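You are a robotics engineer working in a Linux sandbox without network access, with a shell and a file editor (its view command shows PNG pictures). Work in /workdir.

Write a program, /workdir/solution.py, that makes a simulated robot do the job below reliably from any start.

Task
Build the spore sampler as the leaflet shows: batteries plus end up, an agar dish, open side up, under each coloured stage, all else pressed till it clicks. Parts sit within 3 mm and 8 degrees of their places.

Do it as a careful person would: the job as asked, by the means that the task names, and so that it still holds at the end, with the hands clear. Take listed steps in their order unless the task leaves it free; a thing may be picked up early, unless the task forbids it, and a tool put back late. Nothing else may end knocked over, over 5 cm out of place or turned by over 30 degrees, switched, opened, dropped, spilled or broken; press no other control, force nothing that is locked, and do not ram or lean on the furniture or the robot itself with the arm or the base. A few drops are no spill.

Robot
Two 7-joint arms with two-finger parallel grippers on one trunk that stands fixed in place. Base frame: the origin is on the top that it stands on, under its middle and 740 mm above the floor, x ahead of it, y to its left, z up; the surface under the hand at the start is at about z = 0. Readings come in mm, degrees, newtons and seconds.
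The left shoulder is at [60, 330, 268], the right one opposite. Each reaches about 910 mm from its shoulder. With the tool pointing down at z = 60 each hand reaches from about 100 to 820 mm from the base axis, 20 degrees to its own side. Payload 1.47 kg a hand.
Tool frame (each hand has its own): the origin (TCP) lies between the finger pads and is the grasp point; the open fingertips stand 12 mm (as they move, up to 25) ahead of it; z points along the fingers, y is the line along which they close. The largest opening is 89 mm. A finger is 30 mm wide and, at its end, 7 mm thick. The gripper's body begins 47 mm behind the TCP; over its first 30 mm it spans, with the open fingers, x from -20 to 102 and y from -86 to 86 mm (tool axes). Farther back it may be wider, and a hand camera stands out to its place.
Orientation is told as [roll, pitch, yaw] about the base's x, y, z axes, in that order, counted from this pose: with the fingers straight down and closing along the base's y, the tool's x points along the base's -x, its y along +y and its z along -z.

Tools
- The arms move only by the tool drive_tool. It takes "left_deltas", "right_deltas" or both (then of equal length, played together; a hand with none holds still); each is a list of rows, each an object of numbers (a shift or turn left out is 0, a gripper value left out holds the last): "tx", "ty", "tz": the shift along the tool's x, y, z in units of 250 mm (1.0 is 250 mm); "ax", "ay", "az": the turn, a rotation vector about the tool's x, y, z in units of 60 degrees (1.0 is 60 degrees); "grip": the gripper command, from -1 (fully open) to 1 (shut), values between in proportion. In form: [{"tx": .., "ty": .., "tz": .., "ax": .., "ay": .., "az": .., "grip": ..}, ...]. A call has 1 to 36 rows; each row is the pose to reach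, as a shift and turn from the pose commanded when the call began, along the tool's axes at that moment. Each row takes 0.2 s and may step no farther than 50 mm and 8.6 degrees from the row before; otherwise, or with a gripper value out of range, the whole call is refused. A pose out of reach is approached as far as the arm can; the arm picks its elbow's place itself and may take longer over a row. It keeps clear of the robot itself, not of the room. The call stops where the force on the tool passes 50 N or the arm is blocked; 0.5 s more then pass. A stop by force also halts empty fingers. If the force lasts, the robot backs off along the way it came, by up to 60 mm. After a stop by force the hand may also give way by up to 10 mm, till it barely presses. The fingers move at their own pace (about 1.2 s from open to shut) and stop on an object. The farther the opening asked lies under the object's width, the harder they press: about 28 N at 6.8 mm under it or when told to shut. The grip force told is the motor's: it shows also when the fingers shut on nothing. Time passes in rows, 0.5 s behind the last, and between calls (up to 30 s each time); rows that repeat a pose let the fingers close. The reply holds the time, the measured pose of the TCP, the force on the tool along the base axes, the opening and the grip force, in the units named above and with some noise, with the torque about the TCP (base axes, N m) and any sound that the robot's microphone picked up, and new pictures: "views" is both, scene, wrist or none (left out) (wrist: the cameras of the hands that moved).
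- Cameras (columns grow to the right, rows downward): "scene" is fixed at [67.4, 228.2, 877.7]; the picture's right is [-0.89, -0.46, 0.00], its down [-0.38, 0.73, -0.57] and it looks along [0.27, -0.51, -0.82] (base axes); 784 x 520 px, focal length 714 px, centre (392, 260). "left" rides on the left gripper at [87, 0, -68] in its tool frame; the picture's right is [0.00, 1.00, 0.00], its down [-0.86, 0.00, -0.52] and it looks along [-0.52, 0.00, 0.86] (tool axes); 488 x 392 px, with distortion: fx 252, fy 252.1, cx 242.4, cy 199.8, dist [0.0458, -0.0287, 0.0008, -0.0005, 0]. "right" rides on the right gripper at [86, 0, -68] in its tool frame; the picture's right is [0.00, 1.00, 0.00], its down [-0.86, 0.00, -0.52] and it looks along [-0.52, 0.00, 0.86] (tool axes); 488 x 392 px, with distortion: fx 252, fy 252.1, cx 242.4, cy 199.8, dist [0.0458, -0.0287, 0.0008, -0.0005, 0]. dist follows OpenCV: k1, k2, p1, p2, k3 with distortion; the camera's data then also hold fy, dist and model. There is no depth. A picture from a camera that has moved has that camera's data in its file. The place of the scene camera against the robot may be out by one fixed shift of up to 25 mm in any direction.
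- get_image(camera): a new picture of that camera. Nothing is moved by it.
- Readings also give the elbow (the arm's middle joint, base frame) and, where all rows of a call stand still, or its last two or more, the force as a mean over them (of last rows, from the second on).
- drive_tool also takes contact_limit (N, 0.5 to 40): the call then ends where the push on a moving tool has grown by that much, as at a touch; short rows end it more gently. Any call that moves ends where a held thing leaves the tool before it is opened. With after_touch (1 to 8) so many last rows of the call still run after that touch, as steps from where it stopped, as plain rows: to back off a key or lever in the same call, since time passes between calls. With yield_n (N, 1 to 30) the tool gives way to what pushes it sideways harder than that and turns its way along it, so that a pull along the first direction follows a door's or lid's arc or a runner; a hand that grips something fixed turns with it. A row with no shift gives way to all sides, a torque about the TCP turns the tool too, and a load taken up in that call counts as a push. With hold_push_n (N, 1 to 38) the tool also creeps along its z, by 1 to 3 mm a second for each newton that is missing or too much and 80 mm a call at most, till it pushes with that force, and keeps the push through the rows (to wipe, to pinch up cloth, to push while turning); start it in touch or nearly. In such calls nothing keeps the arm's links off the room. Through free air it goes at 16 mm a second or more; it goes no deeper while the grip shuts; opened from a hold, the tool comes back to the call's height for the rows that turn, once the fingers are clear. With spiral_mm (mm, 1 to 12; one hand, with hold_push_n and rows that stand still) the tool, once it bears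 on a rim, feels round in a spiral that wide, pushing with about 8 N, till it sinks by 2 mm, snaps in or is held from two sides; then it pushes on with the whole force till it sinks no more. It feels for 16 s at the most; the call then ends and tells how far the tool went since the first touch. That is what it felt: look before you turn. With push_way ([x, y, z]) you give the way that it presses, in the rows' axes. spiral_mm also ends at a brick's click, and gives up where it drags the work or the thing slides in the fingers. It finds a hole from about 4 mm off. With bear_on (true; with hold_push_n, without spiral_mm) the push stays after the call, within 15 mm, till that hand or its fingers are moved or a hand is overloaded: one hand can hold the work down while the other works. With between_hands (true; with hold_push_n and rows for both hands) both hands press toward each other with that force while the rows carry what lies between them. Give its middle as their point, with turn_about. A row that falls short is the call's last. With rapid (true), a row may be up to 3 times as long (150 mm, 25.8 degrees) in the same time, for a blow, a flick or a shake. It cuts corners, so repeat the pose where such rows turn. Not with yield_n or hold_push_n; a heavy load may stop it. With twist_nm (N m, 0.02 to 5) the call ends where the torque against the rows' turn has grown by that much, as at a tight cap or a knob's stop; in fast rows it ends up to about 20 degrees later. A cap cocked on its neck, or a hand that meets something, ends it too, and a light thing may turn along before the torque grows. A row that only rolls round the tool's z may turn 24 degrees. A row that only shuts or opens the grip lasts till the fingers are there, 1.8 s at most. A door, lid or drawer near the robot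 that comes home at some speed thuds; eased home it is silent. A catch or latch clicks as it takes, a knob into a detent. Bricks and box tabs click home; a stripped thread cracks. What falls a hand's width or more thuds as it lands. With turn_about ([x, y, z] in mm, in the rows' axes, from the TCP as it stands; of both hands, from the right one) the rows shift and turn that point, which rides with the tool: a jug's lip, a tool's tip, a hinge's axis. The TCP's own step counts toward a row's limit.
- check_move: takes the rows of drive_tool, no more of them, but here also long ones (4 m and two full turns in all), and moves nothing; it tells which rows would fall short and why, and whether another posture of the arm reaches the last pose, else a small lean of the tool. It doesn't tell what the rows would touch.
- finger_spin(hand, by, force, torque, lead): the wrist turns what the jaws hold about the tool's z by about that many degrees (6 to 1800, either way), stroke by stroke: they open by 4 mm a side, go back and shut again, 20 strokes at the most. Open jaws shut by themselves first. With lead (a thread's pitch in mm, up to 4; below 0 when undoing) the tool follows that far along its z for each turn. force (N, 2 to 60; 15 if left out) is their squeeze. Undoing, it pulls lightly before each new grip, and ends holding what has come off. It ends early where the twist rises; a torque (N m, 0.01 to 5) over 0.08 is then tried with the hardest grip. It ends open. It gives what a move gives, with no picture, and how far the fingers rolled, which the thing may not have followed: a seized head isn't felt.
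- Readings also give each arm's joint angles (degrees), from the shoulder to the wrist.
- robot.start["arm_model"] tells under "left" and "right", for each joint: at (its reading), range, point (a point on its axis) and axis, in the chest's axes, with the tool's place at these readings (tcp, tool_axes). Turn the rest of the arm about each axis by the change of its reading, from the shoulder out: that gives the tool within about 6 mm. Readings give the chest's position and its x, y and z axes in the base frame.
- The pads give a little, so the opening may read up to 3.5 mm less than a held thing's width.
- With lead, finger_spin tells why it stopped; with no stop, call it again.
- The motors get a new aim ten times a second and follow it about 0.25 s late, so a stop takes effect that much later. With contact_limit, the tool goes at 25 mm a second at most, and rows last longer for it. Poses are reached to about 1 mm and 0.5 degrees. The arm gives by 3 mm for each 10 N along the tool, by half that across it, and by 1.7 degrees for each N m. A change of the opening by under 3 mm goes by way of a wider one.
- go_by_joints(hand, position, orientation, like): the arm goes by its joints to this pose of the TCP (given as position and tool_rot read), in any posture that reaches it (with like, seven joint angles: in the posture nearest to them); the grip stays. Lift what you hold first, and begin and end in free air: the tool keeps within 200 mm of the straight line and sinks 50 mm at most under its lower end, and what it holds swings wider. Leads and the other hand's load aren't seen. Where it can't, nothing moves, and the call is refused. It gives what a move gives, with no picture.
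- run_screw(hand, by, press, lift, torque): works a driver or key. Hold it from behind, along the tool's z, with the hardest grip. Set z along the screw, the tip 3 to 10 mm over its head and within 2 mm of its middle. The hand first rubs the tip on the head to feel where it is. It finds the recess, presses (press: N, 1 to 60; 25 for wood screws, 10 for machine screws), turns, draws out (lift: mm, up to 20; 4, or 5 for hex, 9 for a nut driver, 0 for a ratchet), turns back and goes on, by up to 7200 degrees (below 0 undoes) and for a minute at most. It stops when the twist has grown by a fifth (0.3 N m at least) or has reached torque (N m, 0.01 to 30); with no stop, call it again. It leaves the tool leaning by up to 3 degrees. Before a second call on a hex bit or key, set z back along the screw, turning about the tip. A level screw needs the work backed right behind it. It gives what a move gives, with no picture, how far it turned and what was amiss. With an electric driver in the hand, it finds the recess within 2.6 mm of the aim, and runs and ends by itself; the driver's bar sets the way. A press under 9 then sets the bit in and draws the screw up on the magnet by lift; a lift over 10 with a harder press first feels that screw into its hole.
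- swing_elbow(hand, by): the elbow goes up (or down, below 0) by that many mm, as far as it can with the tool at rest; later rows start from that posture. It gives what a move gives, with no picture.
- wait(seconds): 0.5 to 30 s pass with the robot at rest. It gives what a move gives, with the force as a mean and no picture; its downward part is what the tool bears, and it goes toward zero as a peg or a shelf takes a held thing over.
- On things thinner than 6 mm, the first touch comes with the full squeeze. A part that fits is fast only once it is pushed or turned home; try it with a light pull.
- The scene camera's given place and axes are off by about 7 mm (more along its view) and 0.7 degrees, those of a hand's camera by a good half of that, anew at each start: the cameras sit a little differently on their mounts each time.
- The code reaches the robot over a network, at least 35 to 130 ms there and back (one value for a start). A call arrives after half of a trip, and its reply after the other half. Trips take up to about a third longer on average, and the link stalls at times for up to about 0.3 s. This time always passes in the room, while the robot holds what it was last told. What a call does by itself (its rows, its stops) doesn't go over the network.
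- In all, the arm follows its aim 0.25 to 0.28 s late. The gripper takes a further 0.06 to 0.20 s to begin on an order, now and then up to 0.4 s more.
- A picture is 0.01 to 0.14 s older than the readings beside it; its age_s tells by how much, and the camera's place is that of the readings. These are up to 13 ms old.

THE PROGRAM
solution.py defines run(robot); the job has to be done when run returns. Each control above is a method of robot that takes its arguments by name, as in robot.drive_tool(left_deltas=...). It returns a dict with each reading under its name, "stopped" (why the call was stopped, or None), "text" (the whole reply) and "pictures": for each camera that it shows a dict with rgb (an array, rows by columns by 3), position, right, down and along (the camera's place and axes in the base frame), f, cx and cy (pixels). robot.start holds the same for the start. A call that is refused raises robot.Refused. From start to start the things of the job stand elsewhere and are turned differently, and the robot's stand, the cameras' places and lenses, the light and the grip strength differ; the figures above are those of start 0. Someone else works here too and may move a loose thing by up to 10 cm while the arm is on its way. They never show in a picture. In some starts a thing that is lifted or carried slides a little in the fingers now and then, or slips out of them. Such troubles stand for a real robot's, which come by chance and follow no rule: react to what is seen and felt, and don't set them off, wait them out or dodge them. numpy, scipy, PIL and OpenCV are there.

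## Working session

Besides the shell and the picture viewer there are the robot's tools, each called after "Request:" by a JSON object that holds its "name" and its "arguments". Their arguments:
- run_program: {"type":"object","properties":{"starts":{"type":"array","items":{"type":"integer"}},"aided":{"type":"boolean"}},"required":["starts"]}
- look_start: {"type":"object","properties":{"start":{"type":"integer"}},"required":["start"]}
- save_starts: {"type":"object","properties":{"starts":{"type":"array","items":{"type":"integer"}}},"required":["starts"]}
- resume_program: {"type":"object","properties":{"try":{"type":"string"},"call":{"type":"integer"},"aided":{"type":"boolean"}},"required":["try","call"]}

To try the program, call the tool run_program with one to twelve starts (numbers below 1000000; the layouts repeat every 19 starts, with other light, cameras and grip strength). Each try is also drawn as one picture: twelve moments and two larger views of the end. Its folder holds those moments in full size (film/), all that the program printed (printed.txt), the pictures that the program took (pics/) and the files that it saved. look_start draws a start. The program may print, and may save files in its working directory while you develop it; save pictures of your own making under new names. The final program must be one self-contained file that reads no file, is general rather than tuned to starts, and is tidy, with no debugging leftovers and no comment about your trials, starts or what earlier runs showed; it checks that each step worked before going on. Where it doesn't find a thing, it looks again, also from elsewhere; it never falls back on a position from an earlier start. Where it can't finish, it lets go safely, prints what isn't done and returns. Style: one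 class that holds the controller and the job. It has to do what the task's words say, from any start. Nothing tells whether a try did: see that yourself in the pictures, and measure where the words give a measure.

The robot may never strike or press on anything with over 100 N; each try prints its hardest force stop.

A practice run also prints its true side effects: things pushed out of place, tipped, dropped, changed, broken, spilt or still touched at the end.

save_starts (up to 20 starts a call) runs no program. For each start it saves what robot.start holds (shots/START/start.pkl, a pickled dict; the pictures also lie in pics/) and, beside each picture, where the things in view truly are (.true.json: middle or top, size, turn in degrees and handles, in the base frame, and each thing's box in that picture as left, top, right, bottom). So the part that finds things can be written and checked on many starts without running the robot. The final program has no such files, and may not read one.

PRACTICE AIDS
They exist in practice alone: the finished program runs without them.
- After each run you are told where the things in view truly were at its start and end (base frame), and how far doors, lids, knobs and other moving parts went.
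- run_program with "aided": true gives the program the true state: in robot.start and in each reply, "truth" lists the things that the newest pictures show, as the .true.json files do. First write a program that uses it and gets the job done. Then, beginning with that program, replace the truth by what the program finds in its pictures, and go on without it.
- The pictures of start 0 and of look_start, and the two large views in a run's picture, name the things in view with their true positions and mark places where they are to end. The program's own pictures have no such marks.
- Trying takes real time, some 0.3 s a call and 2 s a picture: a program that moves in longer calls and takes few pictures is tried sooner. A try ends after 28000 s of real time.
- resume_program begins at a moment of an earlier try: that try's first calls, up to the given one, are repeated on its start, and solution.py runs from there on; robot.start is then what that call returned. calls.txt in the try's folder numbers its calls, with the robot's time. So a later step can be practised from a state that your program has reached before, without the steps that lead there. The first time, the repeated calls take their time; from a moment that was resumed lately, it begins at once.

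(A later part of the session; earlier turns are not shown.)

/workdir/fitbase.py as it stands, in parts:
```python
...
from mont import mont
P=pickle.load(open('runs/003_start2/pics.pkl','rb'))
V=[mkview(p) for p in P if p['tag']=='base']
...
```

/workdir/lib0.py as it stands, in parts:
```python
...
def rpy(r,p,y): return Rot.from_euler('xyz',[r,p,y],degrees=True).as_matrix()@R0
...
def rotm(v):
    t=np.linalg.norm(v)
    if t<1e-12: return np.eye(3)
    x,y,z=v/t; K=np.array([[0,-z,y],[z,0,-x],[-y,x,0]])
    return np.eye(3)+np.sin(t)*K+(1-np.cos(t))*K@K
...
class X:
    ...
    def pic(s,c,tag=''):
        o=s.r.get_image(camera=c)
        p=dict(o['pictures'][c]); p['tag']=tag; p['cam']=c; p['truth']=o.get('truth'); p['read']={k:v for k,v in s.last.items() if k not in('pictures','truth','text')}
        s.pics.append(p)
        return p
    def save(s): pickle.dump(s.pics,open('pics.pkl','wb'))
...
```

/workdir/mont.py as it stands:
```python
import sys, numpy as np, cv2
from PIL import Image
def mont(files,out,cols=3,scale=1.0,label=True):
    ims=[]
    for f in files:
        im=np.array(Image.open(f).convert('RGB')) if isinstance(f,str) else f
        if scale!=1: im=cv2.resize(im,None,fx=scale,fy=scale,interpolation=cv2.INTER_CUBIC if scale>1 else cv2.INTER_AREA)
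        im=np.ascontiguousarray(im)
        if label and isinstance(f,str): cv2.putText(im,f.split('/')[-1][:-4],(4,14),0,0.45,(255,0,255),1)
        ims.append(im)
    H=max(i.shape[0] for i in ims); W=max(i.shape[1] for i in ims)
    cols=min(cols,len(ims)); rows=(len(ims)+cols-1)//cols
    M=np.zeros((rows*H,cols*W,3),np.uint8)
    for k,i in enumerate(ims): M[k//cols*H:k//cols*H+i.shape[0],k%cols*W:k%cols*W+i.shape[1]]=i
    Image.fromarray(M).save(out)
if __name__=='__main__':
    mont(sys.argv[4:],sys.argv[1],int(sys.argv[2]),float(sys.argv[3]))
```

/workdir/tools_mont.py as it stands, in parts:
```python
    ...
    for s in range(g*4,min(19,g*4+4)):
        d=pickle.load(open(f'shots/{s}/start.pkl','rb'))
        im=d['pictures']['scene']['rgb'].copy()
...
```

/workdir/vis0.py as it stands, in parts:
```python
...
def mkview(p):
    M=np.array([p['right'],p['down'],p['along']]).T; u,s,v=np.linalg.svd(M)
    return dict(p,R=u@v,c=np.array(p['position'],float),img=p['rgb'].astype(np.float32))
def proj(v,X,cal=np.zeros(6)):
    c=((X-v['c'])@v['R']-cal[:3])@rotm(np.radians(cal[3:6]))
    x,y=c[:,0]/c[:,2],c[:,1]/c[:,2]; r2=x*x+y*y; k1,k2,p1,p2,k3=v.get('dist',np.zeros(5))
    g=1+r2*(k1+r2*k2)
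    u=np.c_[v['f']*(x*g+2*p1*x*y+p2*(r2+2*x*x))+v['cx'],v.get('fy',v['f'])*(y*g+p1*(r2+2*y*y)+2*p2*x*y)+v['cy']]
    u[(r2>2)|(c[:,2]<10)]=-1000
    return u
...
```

Request:
{"name": "resume_program", "arguments": {"try": "006_start2", "call": 249, "aided": true}}

```text
start 2: the program ran to its end; ended at 515 s after 92 calls; force stops 0; side effects: none; picture: runs/007_start2/film.png
truly, at the start (base frame, mm): sampler base middle [393.0, -80.0, 35.0], turned -90.0 degrees; agar dish middle [493.0, -213.0, 17.0], turned -157.0 degrees; agar dish middle [494.0, -305.0, 17.0], turned 31.0 degrees; agar dish middle [157.0, -78.0, 8.0], turned -65.0 degrees; agar dish middle [302.0, -75.0, 17.0], turned 19.0 degrees; agar dish middle [127.0, -252.0, 8.0], turned -121.0 degrees; sampler battery middle [334.0, -339.0, 34.0], turned 29.0 degrees; sampler battery middle [418.0, -253.0, 34.0], turned -40.0 degrees; purple jet stage middle [364.0, 116.0, 23.0], turned 136.0 degrees; blue jet stage middle [468.0, 205.0, 23.0], turned -90.0 degrees; green jet stage middle [483.0, 115.0, 23.0], turned -90.0 degrees; yellow jet stage middle [253.0, -8.0, 23.0], turned 178.0 degrees; red jet stage middle [212.0, 194.0, 23.0], turned -116.0 degrees; inlet cone middle [177.0, 110.0, 27.0], turned -84.0 degrees; dust cap middle [479.0, -34.0, 17.0], turned -66.0 degrees; flow meter middle [475.0, -112.0, 47.0], turned -107.0 degrees
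truly, at the end (base frame, mm): sampler base middle [393.0, -80.0, 35.0], turned -90.0 degrees; agar dish middle [157.0, -78.0, 8.0], turned -65.0 degrees; agar dish middle [302.0, -75.0, 17.0], turned 19.0 degrees; agar dish middle [127.0, -252.0, 8.0], turned -121.0 degrees; sampler battery middle [410.0, -146.0, 46.0], turned 75.0 degrees; sampler battery middle [378.0, -146.0, 46.0], turned 18.0 degrees; purple jet stage middle [394.0, -74.0, 69.0], turned 91.0 degrees; blue jet stage middle [394.0, -74.0, 91.0], turned -20.0 degrees; green jet stage middle [394.0, -74.0, 113.0], turned -116.0 degrees; yellow jet stage middle [394.0, -74.0, 135.0], turned -158.0 degrees; red jet stage middle [394.0, -74.0, 158.0], turned -87.0 degrees; inlet cone middle [-26.0, 104.0, 19.0], turned -95.0 degrees; dust cap middle [392.0, -78.0, 175.0], turned 23.0 degrees; flow meter middle [521.0, -63.0, 19.0], turned -166.0 degrees; battery cover middle [409.0, -222.0, 20.0], turned 4.0 degrees; yellow t-shirt middle [356.0, 345.0, 29.0]
cap pre [478.6, -33.5, 79.7] [-0.1, -0.3, -180.0] F [-0.5, -0.4, 0.1] T [-0.02, 0.01, -0.01] w 41.8 0.1   
cap grip [480.4, -34.7, 41.8] [0.5, 0.4, -180.0] F [0.7, 0.6, 4.3] T [-0.11, 0.02, -0.01] w 26.6 24.7   
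cap touch foot 189.8 [393.3, -76.0, 222.6] [0.0, 0.0, -90.0] F [0.0, 0.1, -0.5] T [-0.02, 0.0, 0.0] w 26.6 24.3   
 push foot 187.9 [393.5, -75.9, 220.7] [0.0, 0.0, -90.0] F [0.7, 0.1, -0.3] T [-0.03, 0.0, -0.01] w 26.6 24.6   
 push foot 185.4 [393.2, -76.5, 218.2] [0.0, 0.0, -90.0] F [0.7, -0.3, 0.3] T [-0.02, -0.01, -0.01] w 26.6 25.0   
 push foot 183.6 [393.2, -76.3, 216.4] [0.0, 0.0, -90.0] F [0.6, -0.2, 0.9] T [0.02, -0.01, -0.02] w 26.6 24.8   
 push foot 180.3 [393.2, -76.6, 213.1] [0.0, 0.0, -90.0] F [0.3, 0.6, 0.8] T [0.02, 0.01, -0.02] w 26.6 24.4   
 open [393.2, -76.4, 212.2] [0.0, 0.0, -90.0] F [0.2, 0.0, 0.1] T [-0.03, 0.0, -0.01] w 37.0 0.0   
   TRUTH [('dust cap', [392.0, -78.0, 175.0], [167.0, 183.0], 0, [27.0, 27.0, 16.0], 23.0)]
flow pre [474.7, -112.4, 139.7] [0.1, -0.1, 180.0] F [0.5, 0.2, 0.7] T [-0.01, 0.03, 0.02] w 37.0 0.0   
flow grip [475.3, -111.9, 97.8] [0.1, -0.1, -180.0] F [0.1, -1.1, -0.2] T [0.0, -0.02, -0.01] w 0.0 20.5   
flow touch foot 38.8 [393.6, -6.6, 127.6] [0.0, -0.1, -90.1] F [-0.2, -0.9, -0.1] T [0.04, 0.02, 0.03] w 0.0 20.6   
 push foot 36.8 [393.5, -6.5, 125.6] [0.0, -0.1, -90.1] F [0.6, 0.4, 0.3] T [-0.01, 0.02, 0.01] w 0.0 20.1   
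 push foot 33.8 [393.5, -6.5, 122.6] [0.0, -0.1, -90.1] F [0.2, -0.2, 0.5] T [-0.01, -0.02, 0.01] w 0.0 20.7   
 push foot 31.7 [393.6, -6.7, 120.5] [0.0, -0.1, -90.1] F [0.8, 0.0, 0.7] T [0.01, 0.02, 0.01] w 0.0 20.4   
 push foot 28.4 [393.5, -6.7, 117.2] [0.0, -0.1, -90.1] F [-0.7, 0.5, -0.4] T [-0.01, 0.03, -0.01] w 0.0 20.8   
 open [393.4, -6.8, 116.2] [0.0, -0.1, -90.1] F [-0.6, 0.4, -0.5] T [-0.01, 0.0, 0.02] w 28.8 0.1   
   TRUTH []
  pull 0.9 [393.2, -7.0, 117.0] [0.0, -0.1, -90.1] F [-0.1, -0.4, 0.5] T [-0.01, 0.03, -0.01] w 0.0 20.2   
  pull 2.0 [393.3, -7.2, 118.1] [0.0, -0.1, -90.1] F [0.4, 0.0, 0.4] T [0.02, -0.03, 0.02] w 0.0 20.4   
  pull 3.0 [393.5, -6.3, 119.1] [0.0, -0.1, -90.1] F [0.2, 0.2, 0.0] T [0.01, 0.01, 0.01] w 0.0 20.3   
back [393.7, -6.3, 106.8] [-0.1, 0.0, -90.1] F [-0.1, -0.4, -0.1] T [-0.01, -0.03, -0.02] w 0.0 20.9   
[300.    -6.91 418.65]
```

```bash
cd /workdir; head -12 runs/007*/printed.txt | cut -c1-200
```

```text
cap pre [478.6, -33.5, 79.7] [-0.1, -0.3, -180.0] F [-0.5, -0.4, 0.1] T [-0.02, 0.01, -0.01] w 41.8 0.1   
cap grip [480.4, -34.7, 41.8] [0.5, 0.4, -180.0] F [0.7, 0.6, 4.3] T [-0.11, 0.02, -0.01] w 26.6 24.7   
cap touch foot 189.8 [393.3, -76.0, 222.6] [0.0, 0.0, -90.0] F [0.0, 0.1, -0.5] T [-0.02, 0.0, 0.0] w 26.6 24.3   
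 push foot 187.9 [393.5, -75.9, 220.7] [0.0, 0.0, -90.0] F [0.7, 0.1, -0.3] T [-0.03, 0.0, -0.01] w 26.6 24.6   
 push foot 185.4 [393.2, -76.5, 218.2] [0.0, 0.0, -90.0] F [0.7, -0.3, 0.3] T [-0.02, -0.01, -0.01] w 26.6 25.0   
 push foot 183.6 [393.2, -76.3, 216.4] [0.0, 0.0, -90.0] F [0.6, -0.2, 0.9] T [0.02, -0.01, -0.02] w 26.6 24.8   
 push foot 180.3 [393.2, -76.6, 213.1] [0.0, 0.0, -90.0] F [0.3, 0.6, 0.8] T [0.02, 0.01, -0.02] w 26.6 24.4   
 open [393.2, -76.4, 212.2] [0.0, 0.0, -90.0] F [0.2, 0.0, 0.1] T [-0.03, 0.0, -0.01] w 37.0 0.0   
   TRUTH [('dust cap', [392.0, -78.0, 175.0], [167.0, 183.0], 0, [27.0, 27.0, 16.0], 23.0)]
flow pre [474.7, -112.4, 139.7] [0.1, -0.1, 180.0] F [0.5, 0.2, 0.7] T [-0.01, 0.03, 0.02] w 37.0 0.0   
flow grip [475.3, -111.9, 97.8] [0.1, -0.1, -180.0] F [0.1, -1.1, -0.2] T [0.0, -0.02, -0.01] w 0.0 20.5   
flow touch foot 38.8 [393.6, -6.6, 127.6] [0.0, -0.1, -90.1] F [-0.2, -0.9, -0.1] T [0.04, 0.02, 0.03] w 0.0 20.6   
```

```bash
cd /workdir; ls runs/007_start2/film; python3 - <<'E'
import pickle,glob
from mont import *
P=pickle.load(open('runs/007_start2/pics.pkl','rb'))
print([(i,p['tag']) for i,p in enumerate(P)])
for p in P[:4]: print([(t['name'],t['centre']) for t in p['truth'] if t['name'] in('inlet cone','flow meter')])
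mont([p['rgb'] for p in P if p['tag'] in('hand','stand')],'tmp/a.png',3,1)
E
sed -n 250,262p runs/007_start2/calls.txt
```

```text
00_208s.png
01_232s.png
02_247s.png
03_276s.png
04_292s.png
05_325s.png
06_345s.png
07_386s.png
08_407s.png
09_455s.png
10_482s.png
11_515s.png
[(0, 'cap_open'), (1, 'cap_held'), (2, 'cap_above'), (3, 'cap_in'), (4, 'cap_done'), (5, 'flow_pre'), (6, 'flow_open'), (7, 'flow_held'), (8, 'flow_above'), (9, 'flow_in'), (10, 'flow_done'), (11, 'hand'), (12, 'hand'), (13, 'hand'), (14, 'hand'), (15, 'stand'), (16, 'stand')]
[('inlet cone', [-26.0, 104.0, 19.0]), ('flow meter', [475.0, -112.0, 47.0])]
[('inlet cone', [-26.0, 104.0, 19.0]), ('flow meter', [521.0, -63.0, 19.0])]
[('inlet cone', [-26.0, 104.0, 19.0]), ('flow meter', [521.0, -63.0, 19.0])]
[('inlet cone', [-26.0, 104.0, 19.0]), ('flow meter', [521.0, -63.0, 19.0])]
250 375.4 s go_by_joints
251 376.4 s drive_tool
252 385.8 s drive_tool
253 388.2 s drive_tool
254 388.3 s get_image
255 389.5 s drive_tool
256 391.5 s drive_tool
257 391.6 s get_image
258 394.4 s go_by_joints
259 395.4 s drive_tool
260 396.2 s drive_tool
261 396.2 s get_image
262 399.7 s drive_tool
```

View /workdir/runs/007_start2/film.png

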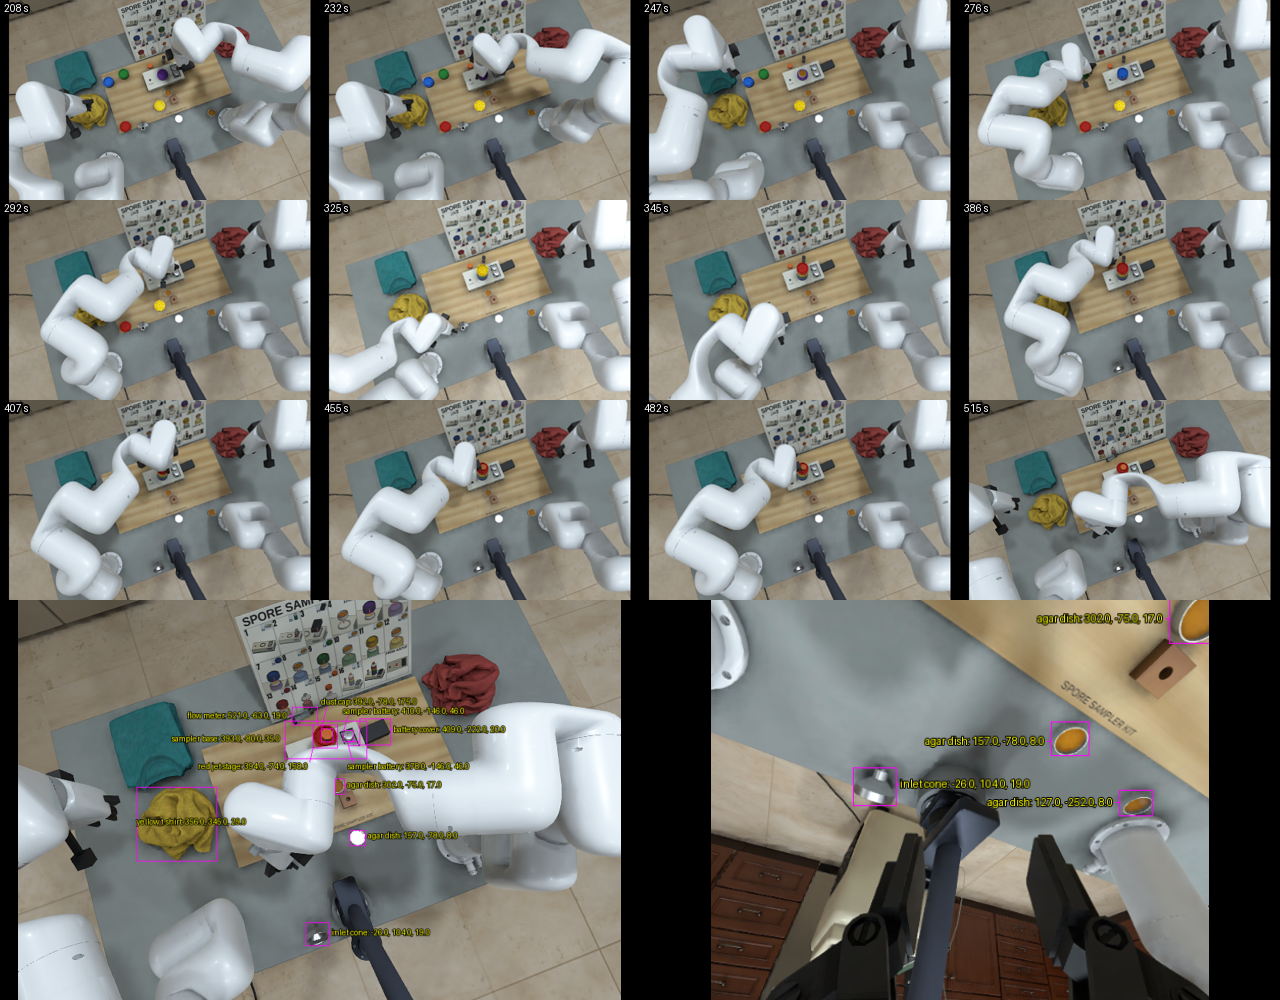

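View /workdir/tmp/a.png

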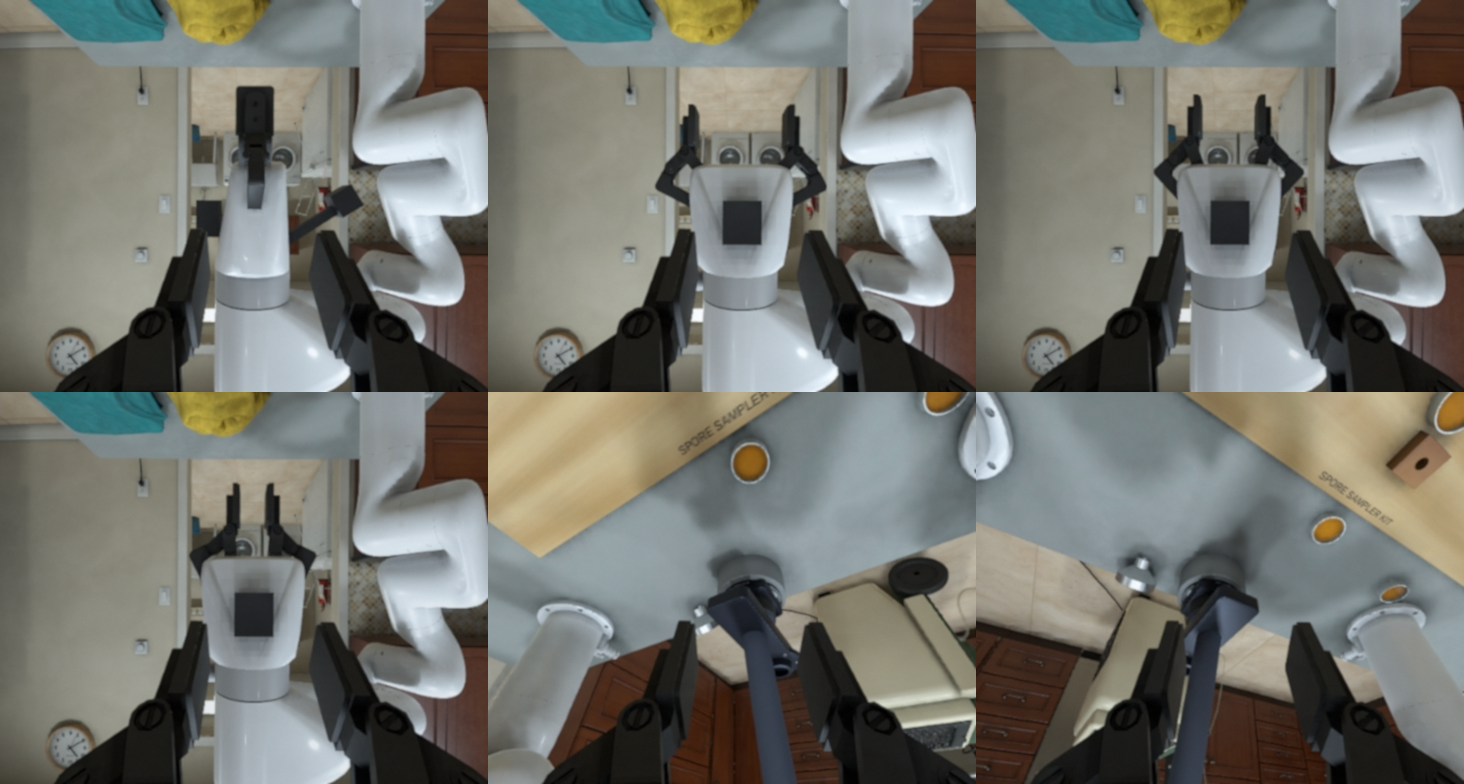

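```bash
cd /workdir; cat > t2.py <<'E'
from vis0 import *
from lib0 import rpy
from mont import mont
P=pickle.load(open('runs/007_start2/pics.pkl','rb'))
cal=np.array([-7.76,2.75,-0.54,0.19,-0.44,-0.46])
ims=[]
for i,ax in((11,0),(12,1),(13,1),(14,1)):
    v=mkview(P[i]); r=v['read']; p=np.array(r['left_position']); R=rpy(*r['left_tool_rot'])
    a,z=np.meshgrid(np.arange(-110,110,.5) if i<13 else np.arange(-90,90,.5),np.arange(-260,40,.5))
    L=np.zeros(a.shape+(3,)); L[...,ax]=a; L[...,2]=z
    u=proj(v,L.reshape(-1,3)@R.T+p,cal).reshape(a.shape+(2,)).astype(np.float32)
    im=cv2.remap(v['rgb'],u[...,0],u[...,1],cv2.INTER_CUBIC); im=(255*(im/255.)**0.6).astype(np.uint8)
    for k in range(-260,40,20): 
        cv2.line(im,(0,(k+260)*2),(999,(k+260)*2),(0,255,255),1); cv2.putText(im,str(k),(0,(k+260)*2),0,.35,(255,0,0))
    for k in range(-100,101,20):
        c=int((k-a[0,0])*2); cv2.line(im,(c,0),(c,999),(0,255,255) if k else (255,0,0),1); cv2.putText(im,str(k),(c,10),0,.35,(255,0,0))
    ims.append(im)
from PIL import Image
Image.fromarray(np.hstack(ims)).save('tmp/a.png')
E
python3 t2.py
```

```text
(no output)
```

View /workdir/tmp/a.png

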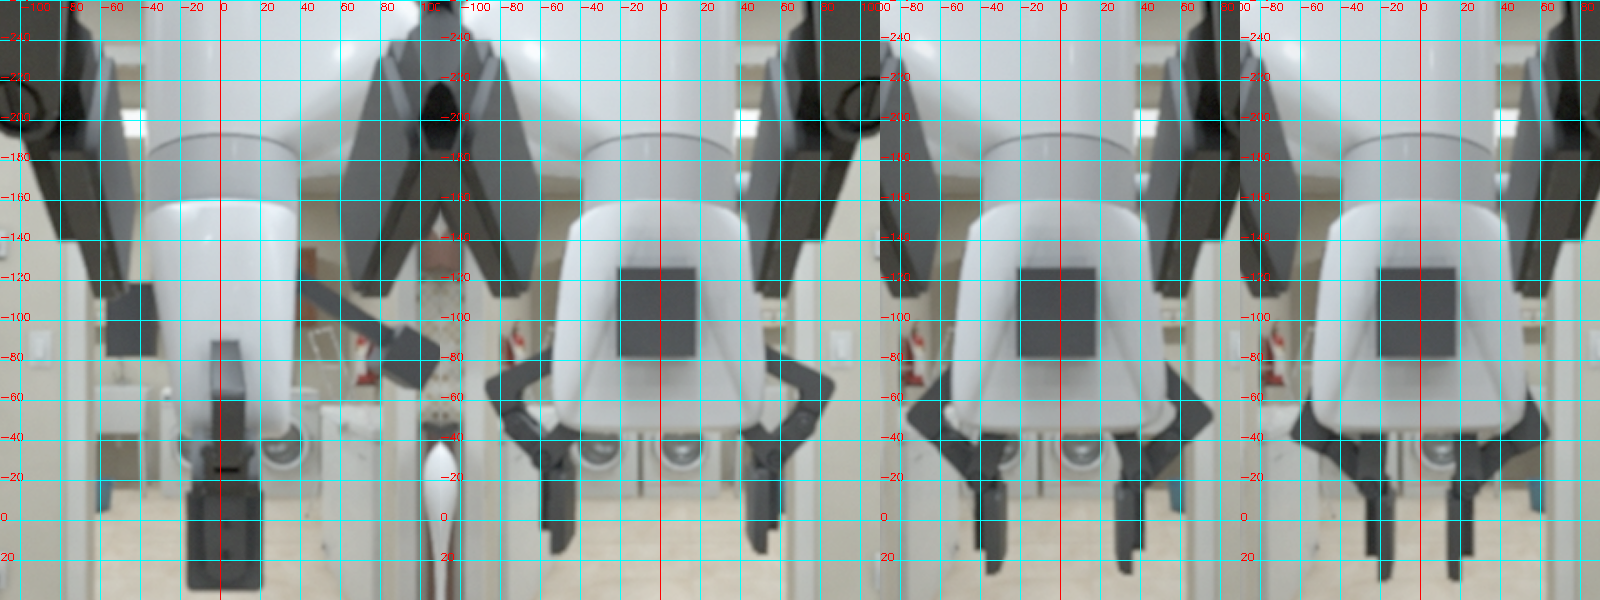

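```bash
cd /workdir
cat > t3.py <<'E'
from vis0 import *
import json
from PIL import Image
from mont import mont
def ray(v,uv,cal):
    K=np.array([[v['f'],0,v['cx']],[0,v.get('fy',v['f']),v['cy']],[0,0,1]])
    n=cv2.undistortPoints(np.array([[uv]],float),K,np.array(v.get('dist',np.zeros(5)))).ravel()
    d=v['R']@rotm(np.radians(cal[3:]))@np.r_[n,1]; return v['c']+v['R']@cal[:3],d/np.linalg.norm(d)
def tri(rs):
    A=sum(np.eye(3)-np.outer(d,d) for c,d in rs); b=sum((np.eye(3)-np.outer(d,d))@c for c,d in rs); X=np.linalg.solve(A,b)
    return X,[round(float(np.linalg.norm(np.cross(X-c,d))),1) for c,d in rs]
def onz(r,z): return r[0]+r[1]*(z-r[0][2])/r[1][2]
def load(f):
    p=json.load(open(f+'.json')); p['rgb']=np.array(Image.open(f+'.png').convert('RGB')); return mkview(p)
cr=np.array([-7.76,2.75,-0.54,0.19,-0.44,-0.46]); cl=np.array([-1.54,1.96,3.97,-0.31,-0.59,0.34])
if __name__=='__main__':
    P=pickle.load(open('runs/007_start2/pics.pkl','rb'))
    a,b=mkview(P[15]),mkview(P[16])
    print('plate',tri([ray(a,(219,211),cr),ray(b,(246,190),cr)]),tri([ray(a,(248,197),cr),ray(b,(283,206),cr)]))
    print('pole',tri([ray(a,(268,245),cr),ray(b,(234,247),cr)]), 'foot',onz(ray(a,(262,163),cr),0),onz(ray(b,(238,158),cr),0))
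    L={n:load(f'runs/002_start2/pics/{n}_left') for n in('003','006','010','013','015')}
    print('leaflet top corner',tri([ray(L['003'],(371,376),cl),ray(L['006'],(286,318),cl)]))
    print('leaflet foot corner',tri([ray(L['003'],(360,52),cl),ray(L['010'],(257,86),cl),ray(L['013'],(393,88),cl)]))
    P=pickle.load(open('runs/003_start2/pics.pkl','rb')); v=mkview(P[16])
    for uv in((60,10),(60,200),(381,20),(381,100)): print('board',onz(ray(v,uv,cr),9))
    print('block',[onz(ray(v,uv,cr),9+z) for z in(20,) for uv in((99,188),(137,226),(118,207))])
    v=mkview(P[13]); print('board end',onz(ray(v,(200,345),cr),9))
    a=mkview(P[3]);b=mkview(P[0]); print('block hole',tri([ray(a,(421,183),cl),ray(b,(235,23),cl),ray(mkview(P[16]),(118,207),cr)]))
    # ortho of scene pictures
    ims=[]
    for s in(13,11):
        d=pickle.load(open(f'shots/{s}/start.pkl','rb')); v=mkview(d['pictures']['scene'])
        Y,X=np.meshgrid(np.arange(560,-700,-1.8),np.arange(720,-100,-1.8))
        u=proj(v,np.c_[X.ravel(),Y.ravel(),np.full(X.size,9)]).reshape(X.shape+(2,)).astype(np.float32)
        im=cv2.remap(v['rgb'],u[...,0],u[...,1],cv2.INTER_LINEAR)
        for k in range(-700,800,100):
            cv2.line(im,(int((560-k)/1.8),0),(int((560-k)/1.8),999),(0,255,255)); cv2.putText(im,str(k),(int((560-k)/1.8),10),0,.35,(255,0,0))
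            cv2.line(im,(0,int((720-k)/1.8)),(999,int((720-k)/1.8)),(0,255,255)); cv2.putText(im,str(k),(0,int((720-k)/1.8)),0,.35,(255,0,0))
        ims.append(im)
    mont(ims,'tmp/a.png',2)
E
python3 t3.py
```

```text
plate (array([71.34, 26.02, 90.39]), [3.3, 3.3]) (array([ 79.46, -18.46,  97.84]), [1.7, 1.7])
pole (array([ -3.89,  -2.55, 107.74]), [1.0, 1.0]) foot [ 41.67 -21.87   0.  ] [49.1  24.53  0.  ]
leaflet top corner (array([687.11,  31.85, 266.25]), [0.4, 0.4])
leaflet foot corner (array([533.7 ,  28.68,   7.14]), [1.1, 1.0, 0.2])
board [187.34 118.04   9.  ]
board [189.27 -83.7    9.  ]
board [526.91 108.87   9.  ]
board [528.08  24.96   9.  ]
block [array([241.41, -71.42,  29.  ]), array([ 278.87, -108.62,   29.  ]), array([260.08, -89.99,  29.  ])]
board end [472.42 235.8    9.  ]
block hole (array([259.22, -89.34,  27.33]), [0.5, 0.6, 0.7])
```

View /workdir/tmp/a.png

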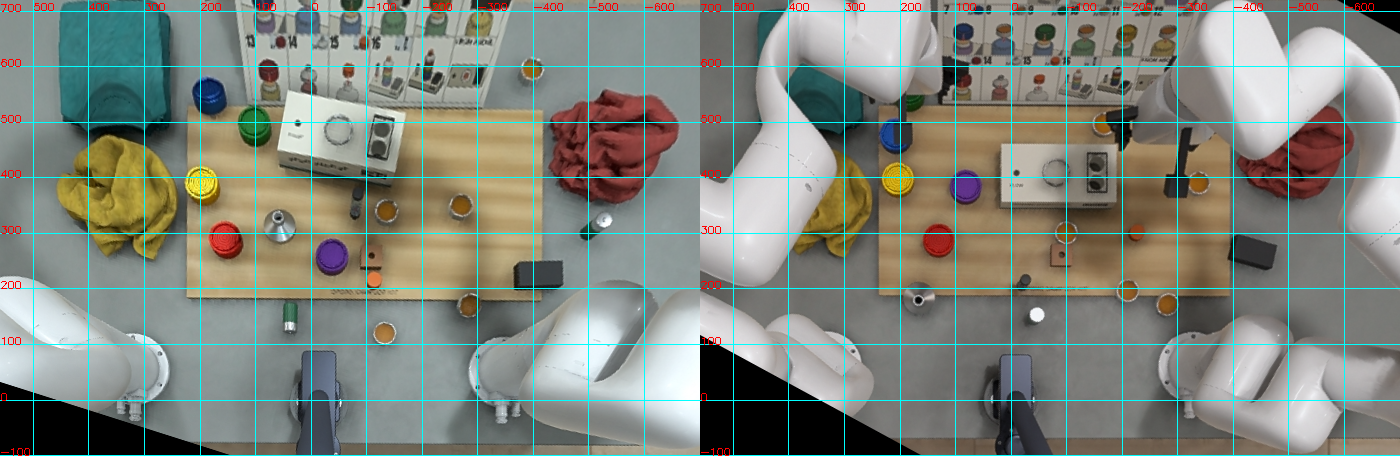

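```bash
cd /workdir
mkdir -p src; cat > src/10_head.py <<'E'
"""Builds the spore sampler of the leaflet with a two-armed robot.

The hand cameras map the table and are calibrated on the sampler's base. Each part
is then located by fitting its edges, gripped, measured in the fingers, lowered on
its seat by touch and checked. Lengths are in mm, angles in degrees, forces in N.
"""
from types import SimpleNamespace as Record

import cv2
import numpy as np
from scipy.spatial.transform import Rotation

# ---------------------------------------------------------------------- the robot
HANDS = ("left", "right")
OTHER = {"left": "right", "right": "left"}
SIDE = {"left": 1, "right": -1}
UP = np.array([0.0, 0.0, 1.0])
TOOL_DOWN = np.diag([-1.0, 1.0, -1.0])
FULL_OPENING = 88.8
CAMERA_PLACE = np.array([87.0, 0.0, -68.0])
CAMERA_PITCH = 31.2
STAND = [  # x, y, half length, half width, rounding, bottom, top
    (0, 0, 0, 0, 50, 0, 60), (-10, 0, 85, 20, 7, 55, 102), (-15, 0, 15, 0, 24, 95, 900)]
E
cat > src/15_geom.py <<'E'


def unit(v):
    v = np.asarray(v, float)
    return v / (np.linalg.norm(v, axis=-1, keepdims=True) + 1e-12)


def turn(axis, degrees):
    """Rotation matrices about a unit axis, for one angle or an array of them."""
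    x, y, z = axis
    k = np.array([[0, -z, y], [z, 0, -x], [-y, x, 0]], float)
    a = np.radians(degrees)[..., None, None]
    return np.eye(3) + np.sin(a) * k + (1 - np.cos(a)) * (k @ k)


def spin(vector):
    """Rotation matrix of a rotation vector in degrees."""
    return turn(unit(vector), np.linalg.norm(vector))


def turn_between(a, b):
    """Rotation vector, in degrees, that takes the axes a to the axes b."""
    return Rotation.from_matrix(b @ np.swapaxes(a, -1, -2)).as_rotvec(degrees=True)


def angle(a, b):
    return np.degrees(np.arccos(np.clip(np.sum(unit(a) * unit(b), -1), -1, 1)))


def swing(a, b):
    """The smallest rotation that takes the direction a to the direction b."""
    axis = np.cross(a, b)
    return turn(unit(axis) if np.linalg.norm(axis) > 1e-9 else (0, 1, 0), angle(a, b))


def tool_axes(yaw, pitch=0.0):
    return turn(UP, yaw) @ turn((0, 1, 0), pitch) @ TOOL_DOWN


def fingertip(opening):
    """How far the fingertips stand ahead of the TCP: they swing on 55 mm links."""
    return np.sqrt(55 ** 2 - (opening / 2 - 8.9) ** 2) - 30.0


def block(x, y, a, b, r, bottom, top, yaw=0.0):
    """An upright obstacle: a rectangle of half sizes a, b, grown by r."""
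    return np.array([[x, y, a, b, r, bottom, top, np.radians(yaw)]], float)


def gaps(points, blocks):
    """Distance of each point to the nearest of the blocks; negative inside one."""
    x, y, a, b, r, bottom, top, yaw = blocks.T.astype(np.float32)
    p = np.asarray(points, np.float32)
    dx, dy, z = p[..., 0:1] - x, p[..., 1:2] - y, p[..., 2:3]
    u = np.abs(dx * np.cos(yaw) + dy * np.sin(yaw)) - a
    v = np.abs(dy * np.cos(yaw) - dx * np.sin(yaw)) - b
    side = np.hypot(np.maximum(u, 0), np.maximum(v, 0)) + np.minimum(np.maximum(u, v), 0) - r
    height = np.maximum(z - top, bottom - z)
    outside = np.hypot(np.maximum(side, 0), np.maximum(height, 0))
    return (outside + np.minimum(np.maximum(side, height), 0)).min(-1)
E
cat > src/20_motion.py <<'E'


class SporeSampler:
    """The controller and the job."""

    def __init__(self, robot):
        self.robot = robot
        self.state = robot.start
        self.chest = np.array(robot.start["chest position"], float)
        self.arms = {hand: self.arm_model(hand) for hand in HANDS}
        self.aim = {hand: self.pose(hand) for hand in HANDS}
        self.mount = {hand: np.zeros(6) for hand in HANDS}
        self.held = dict.fromkeys(HANDS)
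        self.sounds = []
        self.fixtures = np.vstack([block(*row) for row in STAND])
        self.board = self.leaflet = self.base = None
        self.parts = []

    # ------------------------------------------------------------------ kinematics
    def arm_model(self, hand):
        """The arm's joints in the base frame, with all of them at zero."""
        model = self.robot.start["arm_model"][hand]
        points = np.array(model["point"] + [model["tcp"]], float) + self.chest
        axes = np.vstack([unit(model["axis"]), model["tool_axes"]])
        for i, reading in enumerate(model["at"]):
            back = turn(axes[i], -reading)
            points[i + 1:] = points[i] + (points[i + 1:] - points[i]) @ back.T
            axes[i + 1:] = axes[i + 1:] @ back.T
        return Record(shoulder=points[0], links=np.diff(points, axis=0), axes=axes[:7],
                      tool=axes[7:].T, limits=np.array(model["range"], float))

    def forward(self, hand, q):
        """Joint points (the TCP last), joint axes and tool axes for rows of angles."""
        arm = self.arms[hand]
        axes, points = [], [np.tile(arm.shoulder, (len(q), 1))]
        frame = np.tile(np.eye(3), (len(q), 1, 1))
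        for i in range(7):
            axes.append(frame @ arm.axes[i])
            frame = frame @ turn(arm.axes[i], q[:, i])
            points.append(points[-1] + frame @ arm.links[i])
        return np.stack(points, 1), np.stack(axes, 1), frame @ arm.tool

    def inverse(self, hand, positions, axes):
        """Elbow-up joint angles for tool poses, and how far each keeps from a limit."""
        arm = self.arms[hand]
        positions, axes = np.reshape(positions, (-1, 3)), np.reshape(axes, (-1, 3, 3))
        out = positions - 200 * axes[:, :, 2] - arm.shoulder
        bearing = np.degrees(np.arctan2(out[:, 1], out[:, 0]))
        yaw = np.degrees(np.arctan2(-axes[:, 0, 1], axes[:, 1, 1]))
        q = np.tile([0.0, 0, 0, 110, 0, 70, 0], (len(out), 1))
        q[:, 0], q[:, 6] = bearing * arm.axes[0, 2], (bearing - yaw + 180) * arm.axes[6, 2]
        moved = [0, 1, 3, 4, 5, 6]
        for _ in range(16):
            points, joints, tool = self.forward(hand, q)
            miss = np.hstack([positions - points[:, 7], 200 * np.radians(turn_between(tool, axes))])
            if np.abs(miss).max() < 0.1:
                break
            j = np.dstack([np.cross(joints, points[:, 7:] - points[:, :7]), 200 * joints])[:, moved]
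            step = np.linalg.solve(j @ j.transpose(0, 2, 1) + 60 * np.eye(6), j @ miss[..., None])
            step = np.degrees(step[..., 0])
            q[:, moved] += step * np.minimum(1, 25 / np.abs(step).max(1, keepdims=True).clip(1e-9))
        q[:, [0, 4, 6]] = (q[:, [0, 4, 6]] + 180) % 360 - 180
        room = np.minimum(q - arm.limits[:, 0], arm.limits[:, 1] - q).min(1)
        room = np.minimum(room, np.minimum(q[:, 3] - 24, np.abs(q[:, 5]) - 4))
        return q, np.where(np.abs(miss).max(1) < 0.5, room, -99)

    # ------------------------------------------------------------------ readings
    def pose(self, hand):
        axes = Rotation.from_euler("xyz", self.state[hand + "_tool_rot"], degrees=True).as_matrix()
        return np.array(self.state[hand + "_position"], float), axes @ TOOL_DOWN

    def joints(self, hand):
        return np.array(self.state[hand + "_joint angles"], float)

    def opening(self, hand):
        return self.state[hand + "_gripper_width"]

    def force(self, hand):
        return np.array(self.state[hand + "_wrist_force"], float)

    def take(self, reply):
        self.state = reply
        self.sounds += [word.strip() for word in str(reply.get("heard") or "").split(",") if word]
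        return reply["stopped"]

    # ------------------------------------------------------------------ moves
    def drive(self, hand, position, axes=None, pace=40.0, opening=None, rest=0, **options):
        """A straight move of the tool, pace mm to a row. Returns why it stopped, if it did."""
        start, frame = self.aim[hand]
        axes = frame if axes is None else axes
        shift, twist = (position - start) @ frame, turn_between(frame, axes) @ frame
        count = int(np.ceil(max(np.linalg.norm(shift) / pace, np.linalg.norm(twist) / 7, 1)))
        count = min(count, 36 - rest)
        rows = []
        for i in [*range(1, count + 1)] + [count] * rest:
            values = np.r_[shift / 250, twist / 60] * i / count
            rows.append(dict(zip(("tx", "ty", "tz", "ax", "ay", "az"), values.tolist())))
            if opening is not None:
                rows[-1]["grip"] = float(np.clip(1 - 2 * opening / FULL_OPENING, -1, 1))
        stopped = self.take(self.robot.drive_tool(**{hand + "_deltas": rows}, **options))
        short = np.linalg.norm(self.pose(hand)[0] - position) > 12
        self.aim[hand] = self.pose(hand) if stopped or short else (np.array(position, float), axes)
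        return stopped or ("fell short" if short else None)

    def shift(self, hand, by, **options):
        return self.drive(hand, self.aim[hand][0] + by, **options)

    def set_opening(self, hand, opening):
        return self.shift(hand, 0, opening=opening)

    def go(self, hand, position, axes, q):
        """A move by the joints. Returns why it failed, if it did."""
        angles = Rotation.from_matrix(axes @ TOOL_DOWN).as_euler("xyz", degrees=True)
        try:
            stopped = self.take(self.robot.go_by_joints(
                hand=hand, position=np.asarray(position, float).tolist(),
                orientation=angles.tolist(), like=q.tolist()))
        except self.robot.Refused as refusal:
            return str(refusal)
        self.aim[hand] = self.pose(hand) if stopped else (np.array(position, float), axes)
        return stopped
E
cat > dev_collect.py <<'E'

import pickle
class Dev(SporeSampler):
    pics=[]
    def pic(s,h,tag):
        o=s.robot.get_image(camera=h); p=dict(o['pictures'][h]); p.update(tag=tag,cam=h,truth=o.get('truth'),read={k:v for k,v in s.state.items() if k not in('pictures','truth','text')}); s.pics.append(p)
    def to(s,h,p,R):
        q,room=s.inverse(h,p,R)
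        if room[0]<2: return False
        r=s.go(h,np.array(p,float),R,q[0])
        if r: print(h,p,r)
        return not r
    def vp(s,c,yaw,pitch):
        R=tool_axes(yaw,pitch); return np.array(c,float)-R@CAMERA_PLACE,R
    def park(s,h): s.to(h,[100,SIDE[h]*660,400],tool_axes(SIDE[h]*20))
def run(robot):
    s=Dev(robot); s.pics=[]
    for h in HANDS: s.drive(h,np.r_[s.pose(h)[0][:2],360])
    s.park('right')
    B=[t for t in robot.start['truth'] if 'base' in t['name']][0]['centre']; B=np.array([B[0],B[1],55.])
    for h,ys in(('left',(500,300,100,-100)),('right',(-700,-500,-300))):
        for x,yy in((230,ys),(470,ys[::-1])):
            for y in yy:
                for yaw in(0,-SIDE[h]*20,SIDE[h]*20,SIDE[h]*45):
                    if s.to(h,*s.vp([x,y,350],yaw,CAMERA_PITCH)): s.pic(h,'survey'); break
                else: print('no view',h,x,y)
        s.to(h,[B[0]-40,B[1]+SIDE[h]*100,300],tool_axes(SIDE[h]*40))
        d=B-s.arms[h].shoulder; az=np.degrees(np.arctan2(d[1],d[0]))
        for dy,pitch in((-155,30),(-100,0),(-35,0),(35,25),(100,0),(155,0)):
            R=tool_axes(az+180+dy,pitch); along=R@[-0.518,0,0.855]
            if s.to(h,*s.vp(B-200*along,az+180+dy,pitch)): s.pic(h,'base')
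            else: print('no cal',h,dy,end='; ')
        s.drive(h,s.pose(h)[0]+[0,SIDE[h]*60,130]); s.park(h)
    pickle.dump(dict(pics=s.pics,start=robot.start),open('pics.pkl','wb'))
E
cat src/10_head.py src/15_geom.py src/20_motion.py dev_collect.py > solution.py; python3 - <<'E'
import pickle,time,numpy as np
from types import SimpleNamespace as S
import solution as M
d=pickle.load(open('shots/2/start.pkl','rb')); s=M.Dev(S(start=d))
for h in M.HANDS:
    print(s.inverse(h,*s.pose(h)),s.joints(h),s.inverse(h,[100,M.SIDE[h]*660,400],M.tool_axes(M.SIDE[h]*20)))
t=time.time(); q,r=s.inverse('left',np.tile([400,0,50],(100,1)),M.tool_axes(np.arange(100)*3.6)); print(time.time()-t,(r>0).sum(),M.fingertip(88.8),M.fingertip(56))
E
```

```text
(array([[ 2.90110426e+01, -6.36413563e+00,  0.00000000e+00,
         1.15832914e+02,  7.90375589e-04,  7.05385504e+01,
        -1.50988360e+02]]), array([24.01164015])) [  27.1   -6.4    1.9  115.9    0.2   70.5 -151.1] (array([[-8.30749626e+01, -2.62066540e+01,  0.00000000e+00,
         1.13645601e+02,  2.95547547e-03,  9.25672421e+01,
         1.16924292e+02]]), array([58.07570765]))
(array([[ 2.38580506e+01, -3.45664423e+01,  0.00000000e+00,
         1.24780533e+02, -4.83000043e-04,  8.97832084e+01,
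        -1.56147108e+02]]), array([18.85289161])) [  62.4  -39.7  -24.6  124.1  -15.4   92.8 -137.8] (array([[-8.30597103e+01, -2.61992722e+01,  0.00000000e+00,
         1.13631861e+02, -8.65616591e-04,  9.25672331e+01,
         1.16934521e+02]]), array([58.06547947]))
0.014117002487182617 97 12.008927622589937 21.57702977101338
```

Request:
{"name": "run_program", "arguments": {"starts": [0,4], "aided": true}}

```text
start 0: the program ran to its end; ended at 108 s after 59 calls; force stops 0; side effects: none; picture: runs/008_start0/film.png
truly, at the start (base frame, mm): sampler base middle [415.0, -246.0, 35.0], turned 105.0 degrees; agar dish middle [304.0, -667.0, 8.0], turned -94.0 degrees; agar dish middle [277.0, -560.0, 17.0], turned -68.0 degrees; agar dish middle [271.0, -448.0, 17.0], turned 136.0 degrees; agar dish middle [134.0, -471.0, 8.0], turned 177.0 degrees; agar dish middle [421.0, -553.0, 17.0], turned 146.0 degrees; sampler battery middle [422.0, -484.0, 34.0], turned 113.0 degrees; sampler battery middle [201.0, -633.0, 25.0], turned 164.0 degrees; purple jet stage middle [207.0, -122.0, 23.0], turned 20.0 degrees; blue jet stage middle [563.0, 0.0, 14.0], turned -13.0 degrees; green jet stage middle [483.0, -85.0, 23.0], turned -90.0 degrees; yellow jet stage middle [378.0, 5.0, 23.0], turned -90.0 degrees; red jet stage middle [294.0, -77.0, 23.0], turned 59.0 degrees; inlet cone middle [276.0, -213.0, 29.0], turned -127.0 degrees; dust cap middle [446.0, -415.0, 17.0], turned 3.0 degrees; flow meter middle [205.0, -41.0, 47.0], turned -154.0 degrees
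truly, at the end (base frame, mm): sampler base middle [415.0, -246.0, 35.0], turned 105.0 degrees; agar dish middle [304.0, -667.0, 8.0], turned -94.0 degrees; agar dish middle [277.0, -560.0, 17.0], turned -68.0 degrees; agar dish middle [271.0, -448.0, 17.0], turned 136.0 degrees; agar dish middle [134.0, -471.0, 8.0], turned 177.0 degrees; agar dish middle [421.0, -553.0, 17.0], turned 146.0 degrees; sampler battery middle [422.0, -484.0, 34.0], turned 113.0 degrees; sampler battery middle [201.0, -633.0, 25.0], turned 164.0 degrees; purple jet stage middle [207.0, -122.0, 23.0], turned 20.0 degrees; blue jet stage middle [563.0, 0.0, 14.0], turned -13.0 degrees; green jet stage middle [483.0, -85.0, 23.0], turned -90.0 degrees; yellow jet stage middle [378.0, 5.0, 23.0], turned -90.0 degrees; red jet stage middle [294.0, -77.0, 23.0], turned 59.0 degrees; inlet cone middle [276.0, -213.0, 29.0], turned -127.0 degrees; dust cap middle [446.0, -415.0, 17.0], turned 3.0 degrees; flow meter middle [205.0, -41.0, 47.0], turned -154.0 degrees
no cal left -155;

start 4: the program ran to its end; ended at 115 s after 61 calls; force stops 0; side effects: none; picture: runs/008_start4/film.png
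truly, at the start (base frame, mm): sampler base middle [393.0, 20.0, 35.0], turned -90.0 degrees; agar dish middle [543.0, -246.0, 12.0], turned -145.0 degrees; agar dish middle [370.0, -273.0, 17.0], turned 179.0 degrees; agar dish middle [373.0, -118.0, 17.0], turned -4.0 degrees; agar dish middle [225.0, -41.0, 17.0], turned -163.0 degrees; agar dish middle [302.0, -18.0, 17.0], turned 169.0 degrees; sampler battery middle [217.0, -194.0, 34.0], turned -13.0 degrees; sampler battery middle [189.0, -322.0, 13.0], turned 179.0 degrees; purple jet stage middle [385.0, 193.0, 23.0], turned -135.0 degrees; blue jet stage middle [468.0, 305.0, 23.0], turned -90.0 degrees; green jet stage middle [483.0, 215.0, 23.0], turned -90.0 degrees; yellow jet stage middle [378.0, 305.0, 23.0], turned -90.0 degrees; red jet stage middle [143.0, 153.0, 14.0], turned 98.0 degrees; inlet cone middle [242.0, 84.0, 29.0], turned -14.0 degrees; dust cap middle [248.0, -103.0, 17.0], turned -92.0 degrees; flow meter middle [325.0, -246.0, 47.0], turned 57.0 degrees
truly, at the end (base frame, mm): sampler base middle [393.0, 20.0, 35.0], turned -90.0 degrees; agar dish middle [543.0, -246.0, 12.0], turned -145.0 degrees; agar dish middle [370.0, -273.0, 17.0], turned 179.0 degrees; agar dish middle [373.0, -118.0, 17.0], turned -4.0 degrees; agar dish middle [225.0, -41.0, 17.0], turned -163.0 degrees; agar dish middle [302.0, -18.0, 17.0], turned 169.0 degrees; sampler battery middle [217.0, -194.0, 34.0], turned -13.0 degrees; sampler battery middle [189.0, -322.0, 13.0], turned 179.0 degrees; purple jet stage middle [385.0, 193.0, 23.0], turned -135.0 degrees; blue jet stage middle [468.0, 305.0, 23.0], turned -90.0 degrees; green jet stage middle [483.0, 215.0, 23.0], turned -90.0 degrees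; yellow jet stage middle [378.0, 305.0, 23.0], turned -90.0 degrees; red jet stage middle [143.0, 153.0, 14.0], turned 98.0 degrees; inlet cone middle [242.0, 84.0, 29.0], turned -14.0 degrees; dust cap middle [248.0, -103.0, 17.0], turned -92.0 degrees; flow meter middle [325.0, -246.0, 47.0], turned 57.0 degrees
```

```bash
cd /workdir; ls -l --time-style=full-iso runs/008_start*/pics.pkl; python3 - <<'E'
import pickle
from mont import *
P=pickle.load(open('runs/008_start0/pics.pkl','rb'))['pics']
mont([p['rgb'] for p in P],'tmp/a.png',7,0.46)
E
```

```text
-rw-r--r-- 1 agent agent 16818899 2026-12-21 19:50:20.298124262 +0000 runs/008_start0/pics.pkl
-rw-r--r-- 1 agent agent 17396545 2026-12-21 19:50:29.310124573 +0000 runs/008_start4/pics.pkl
```

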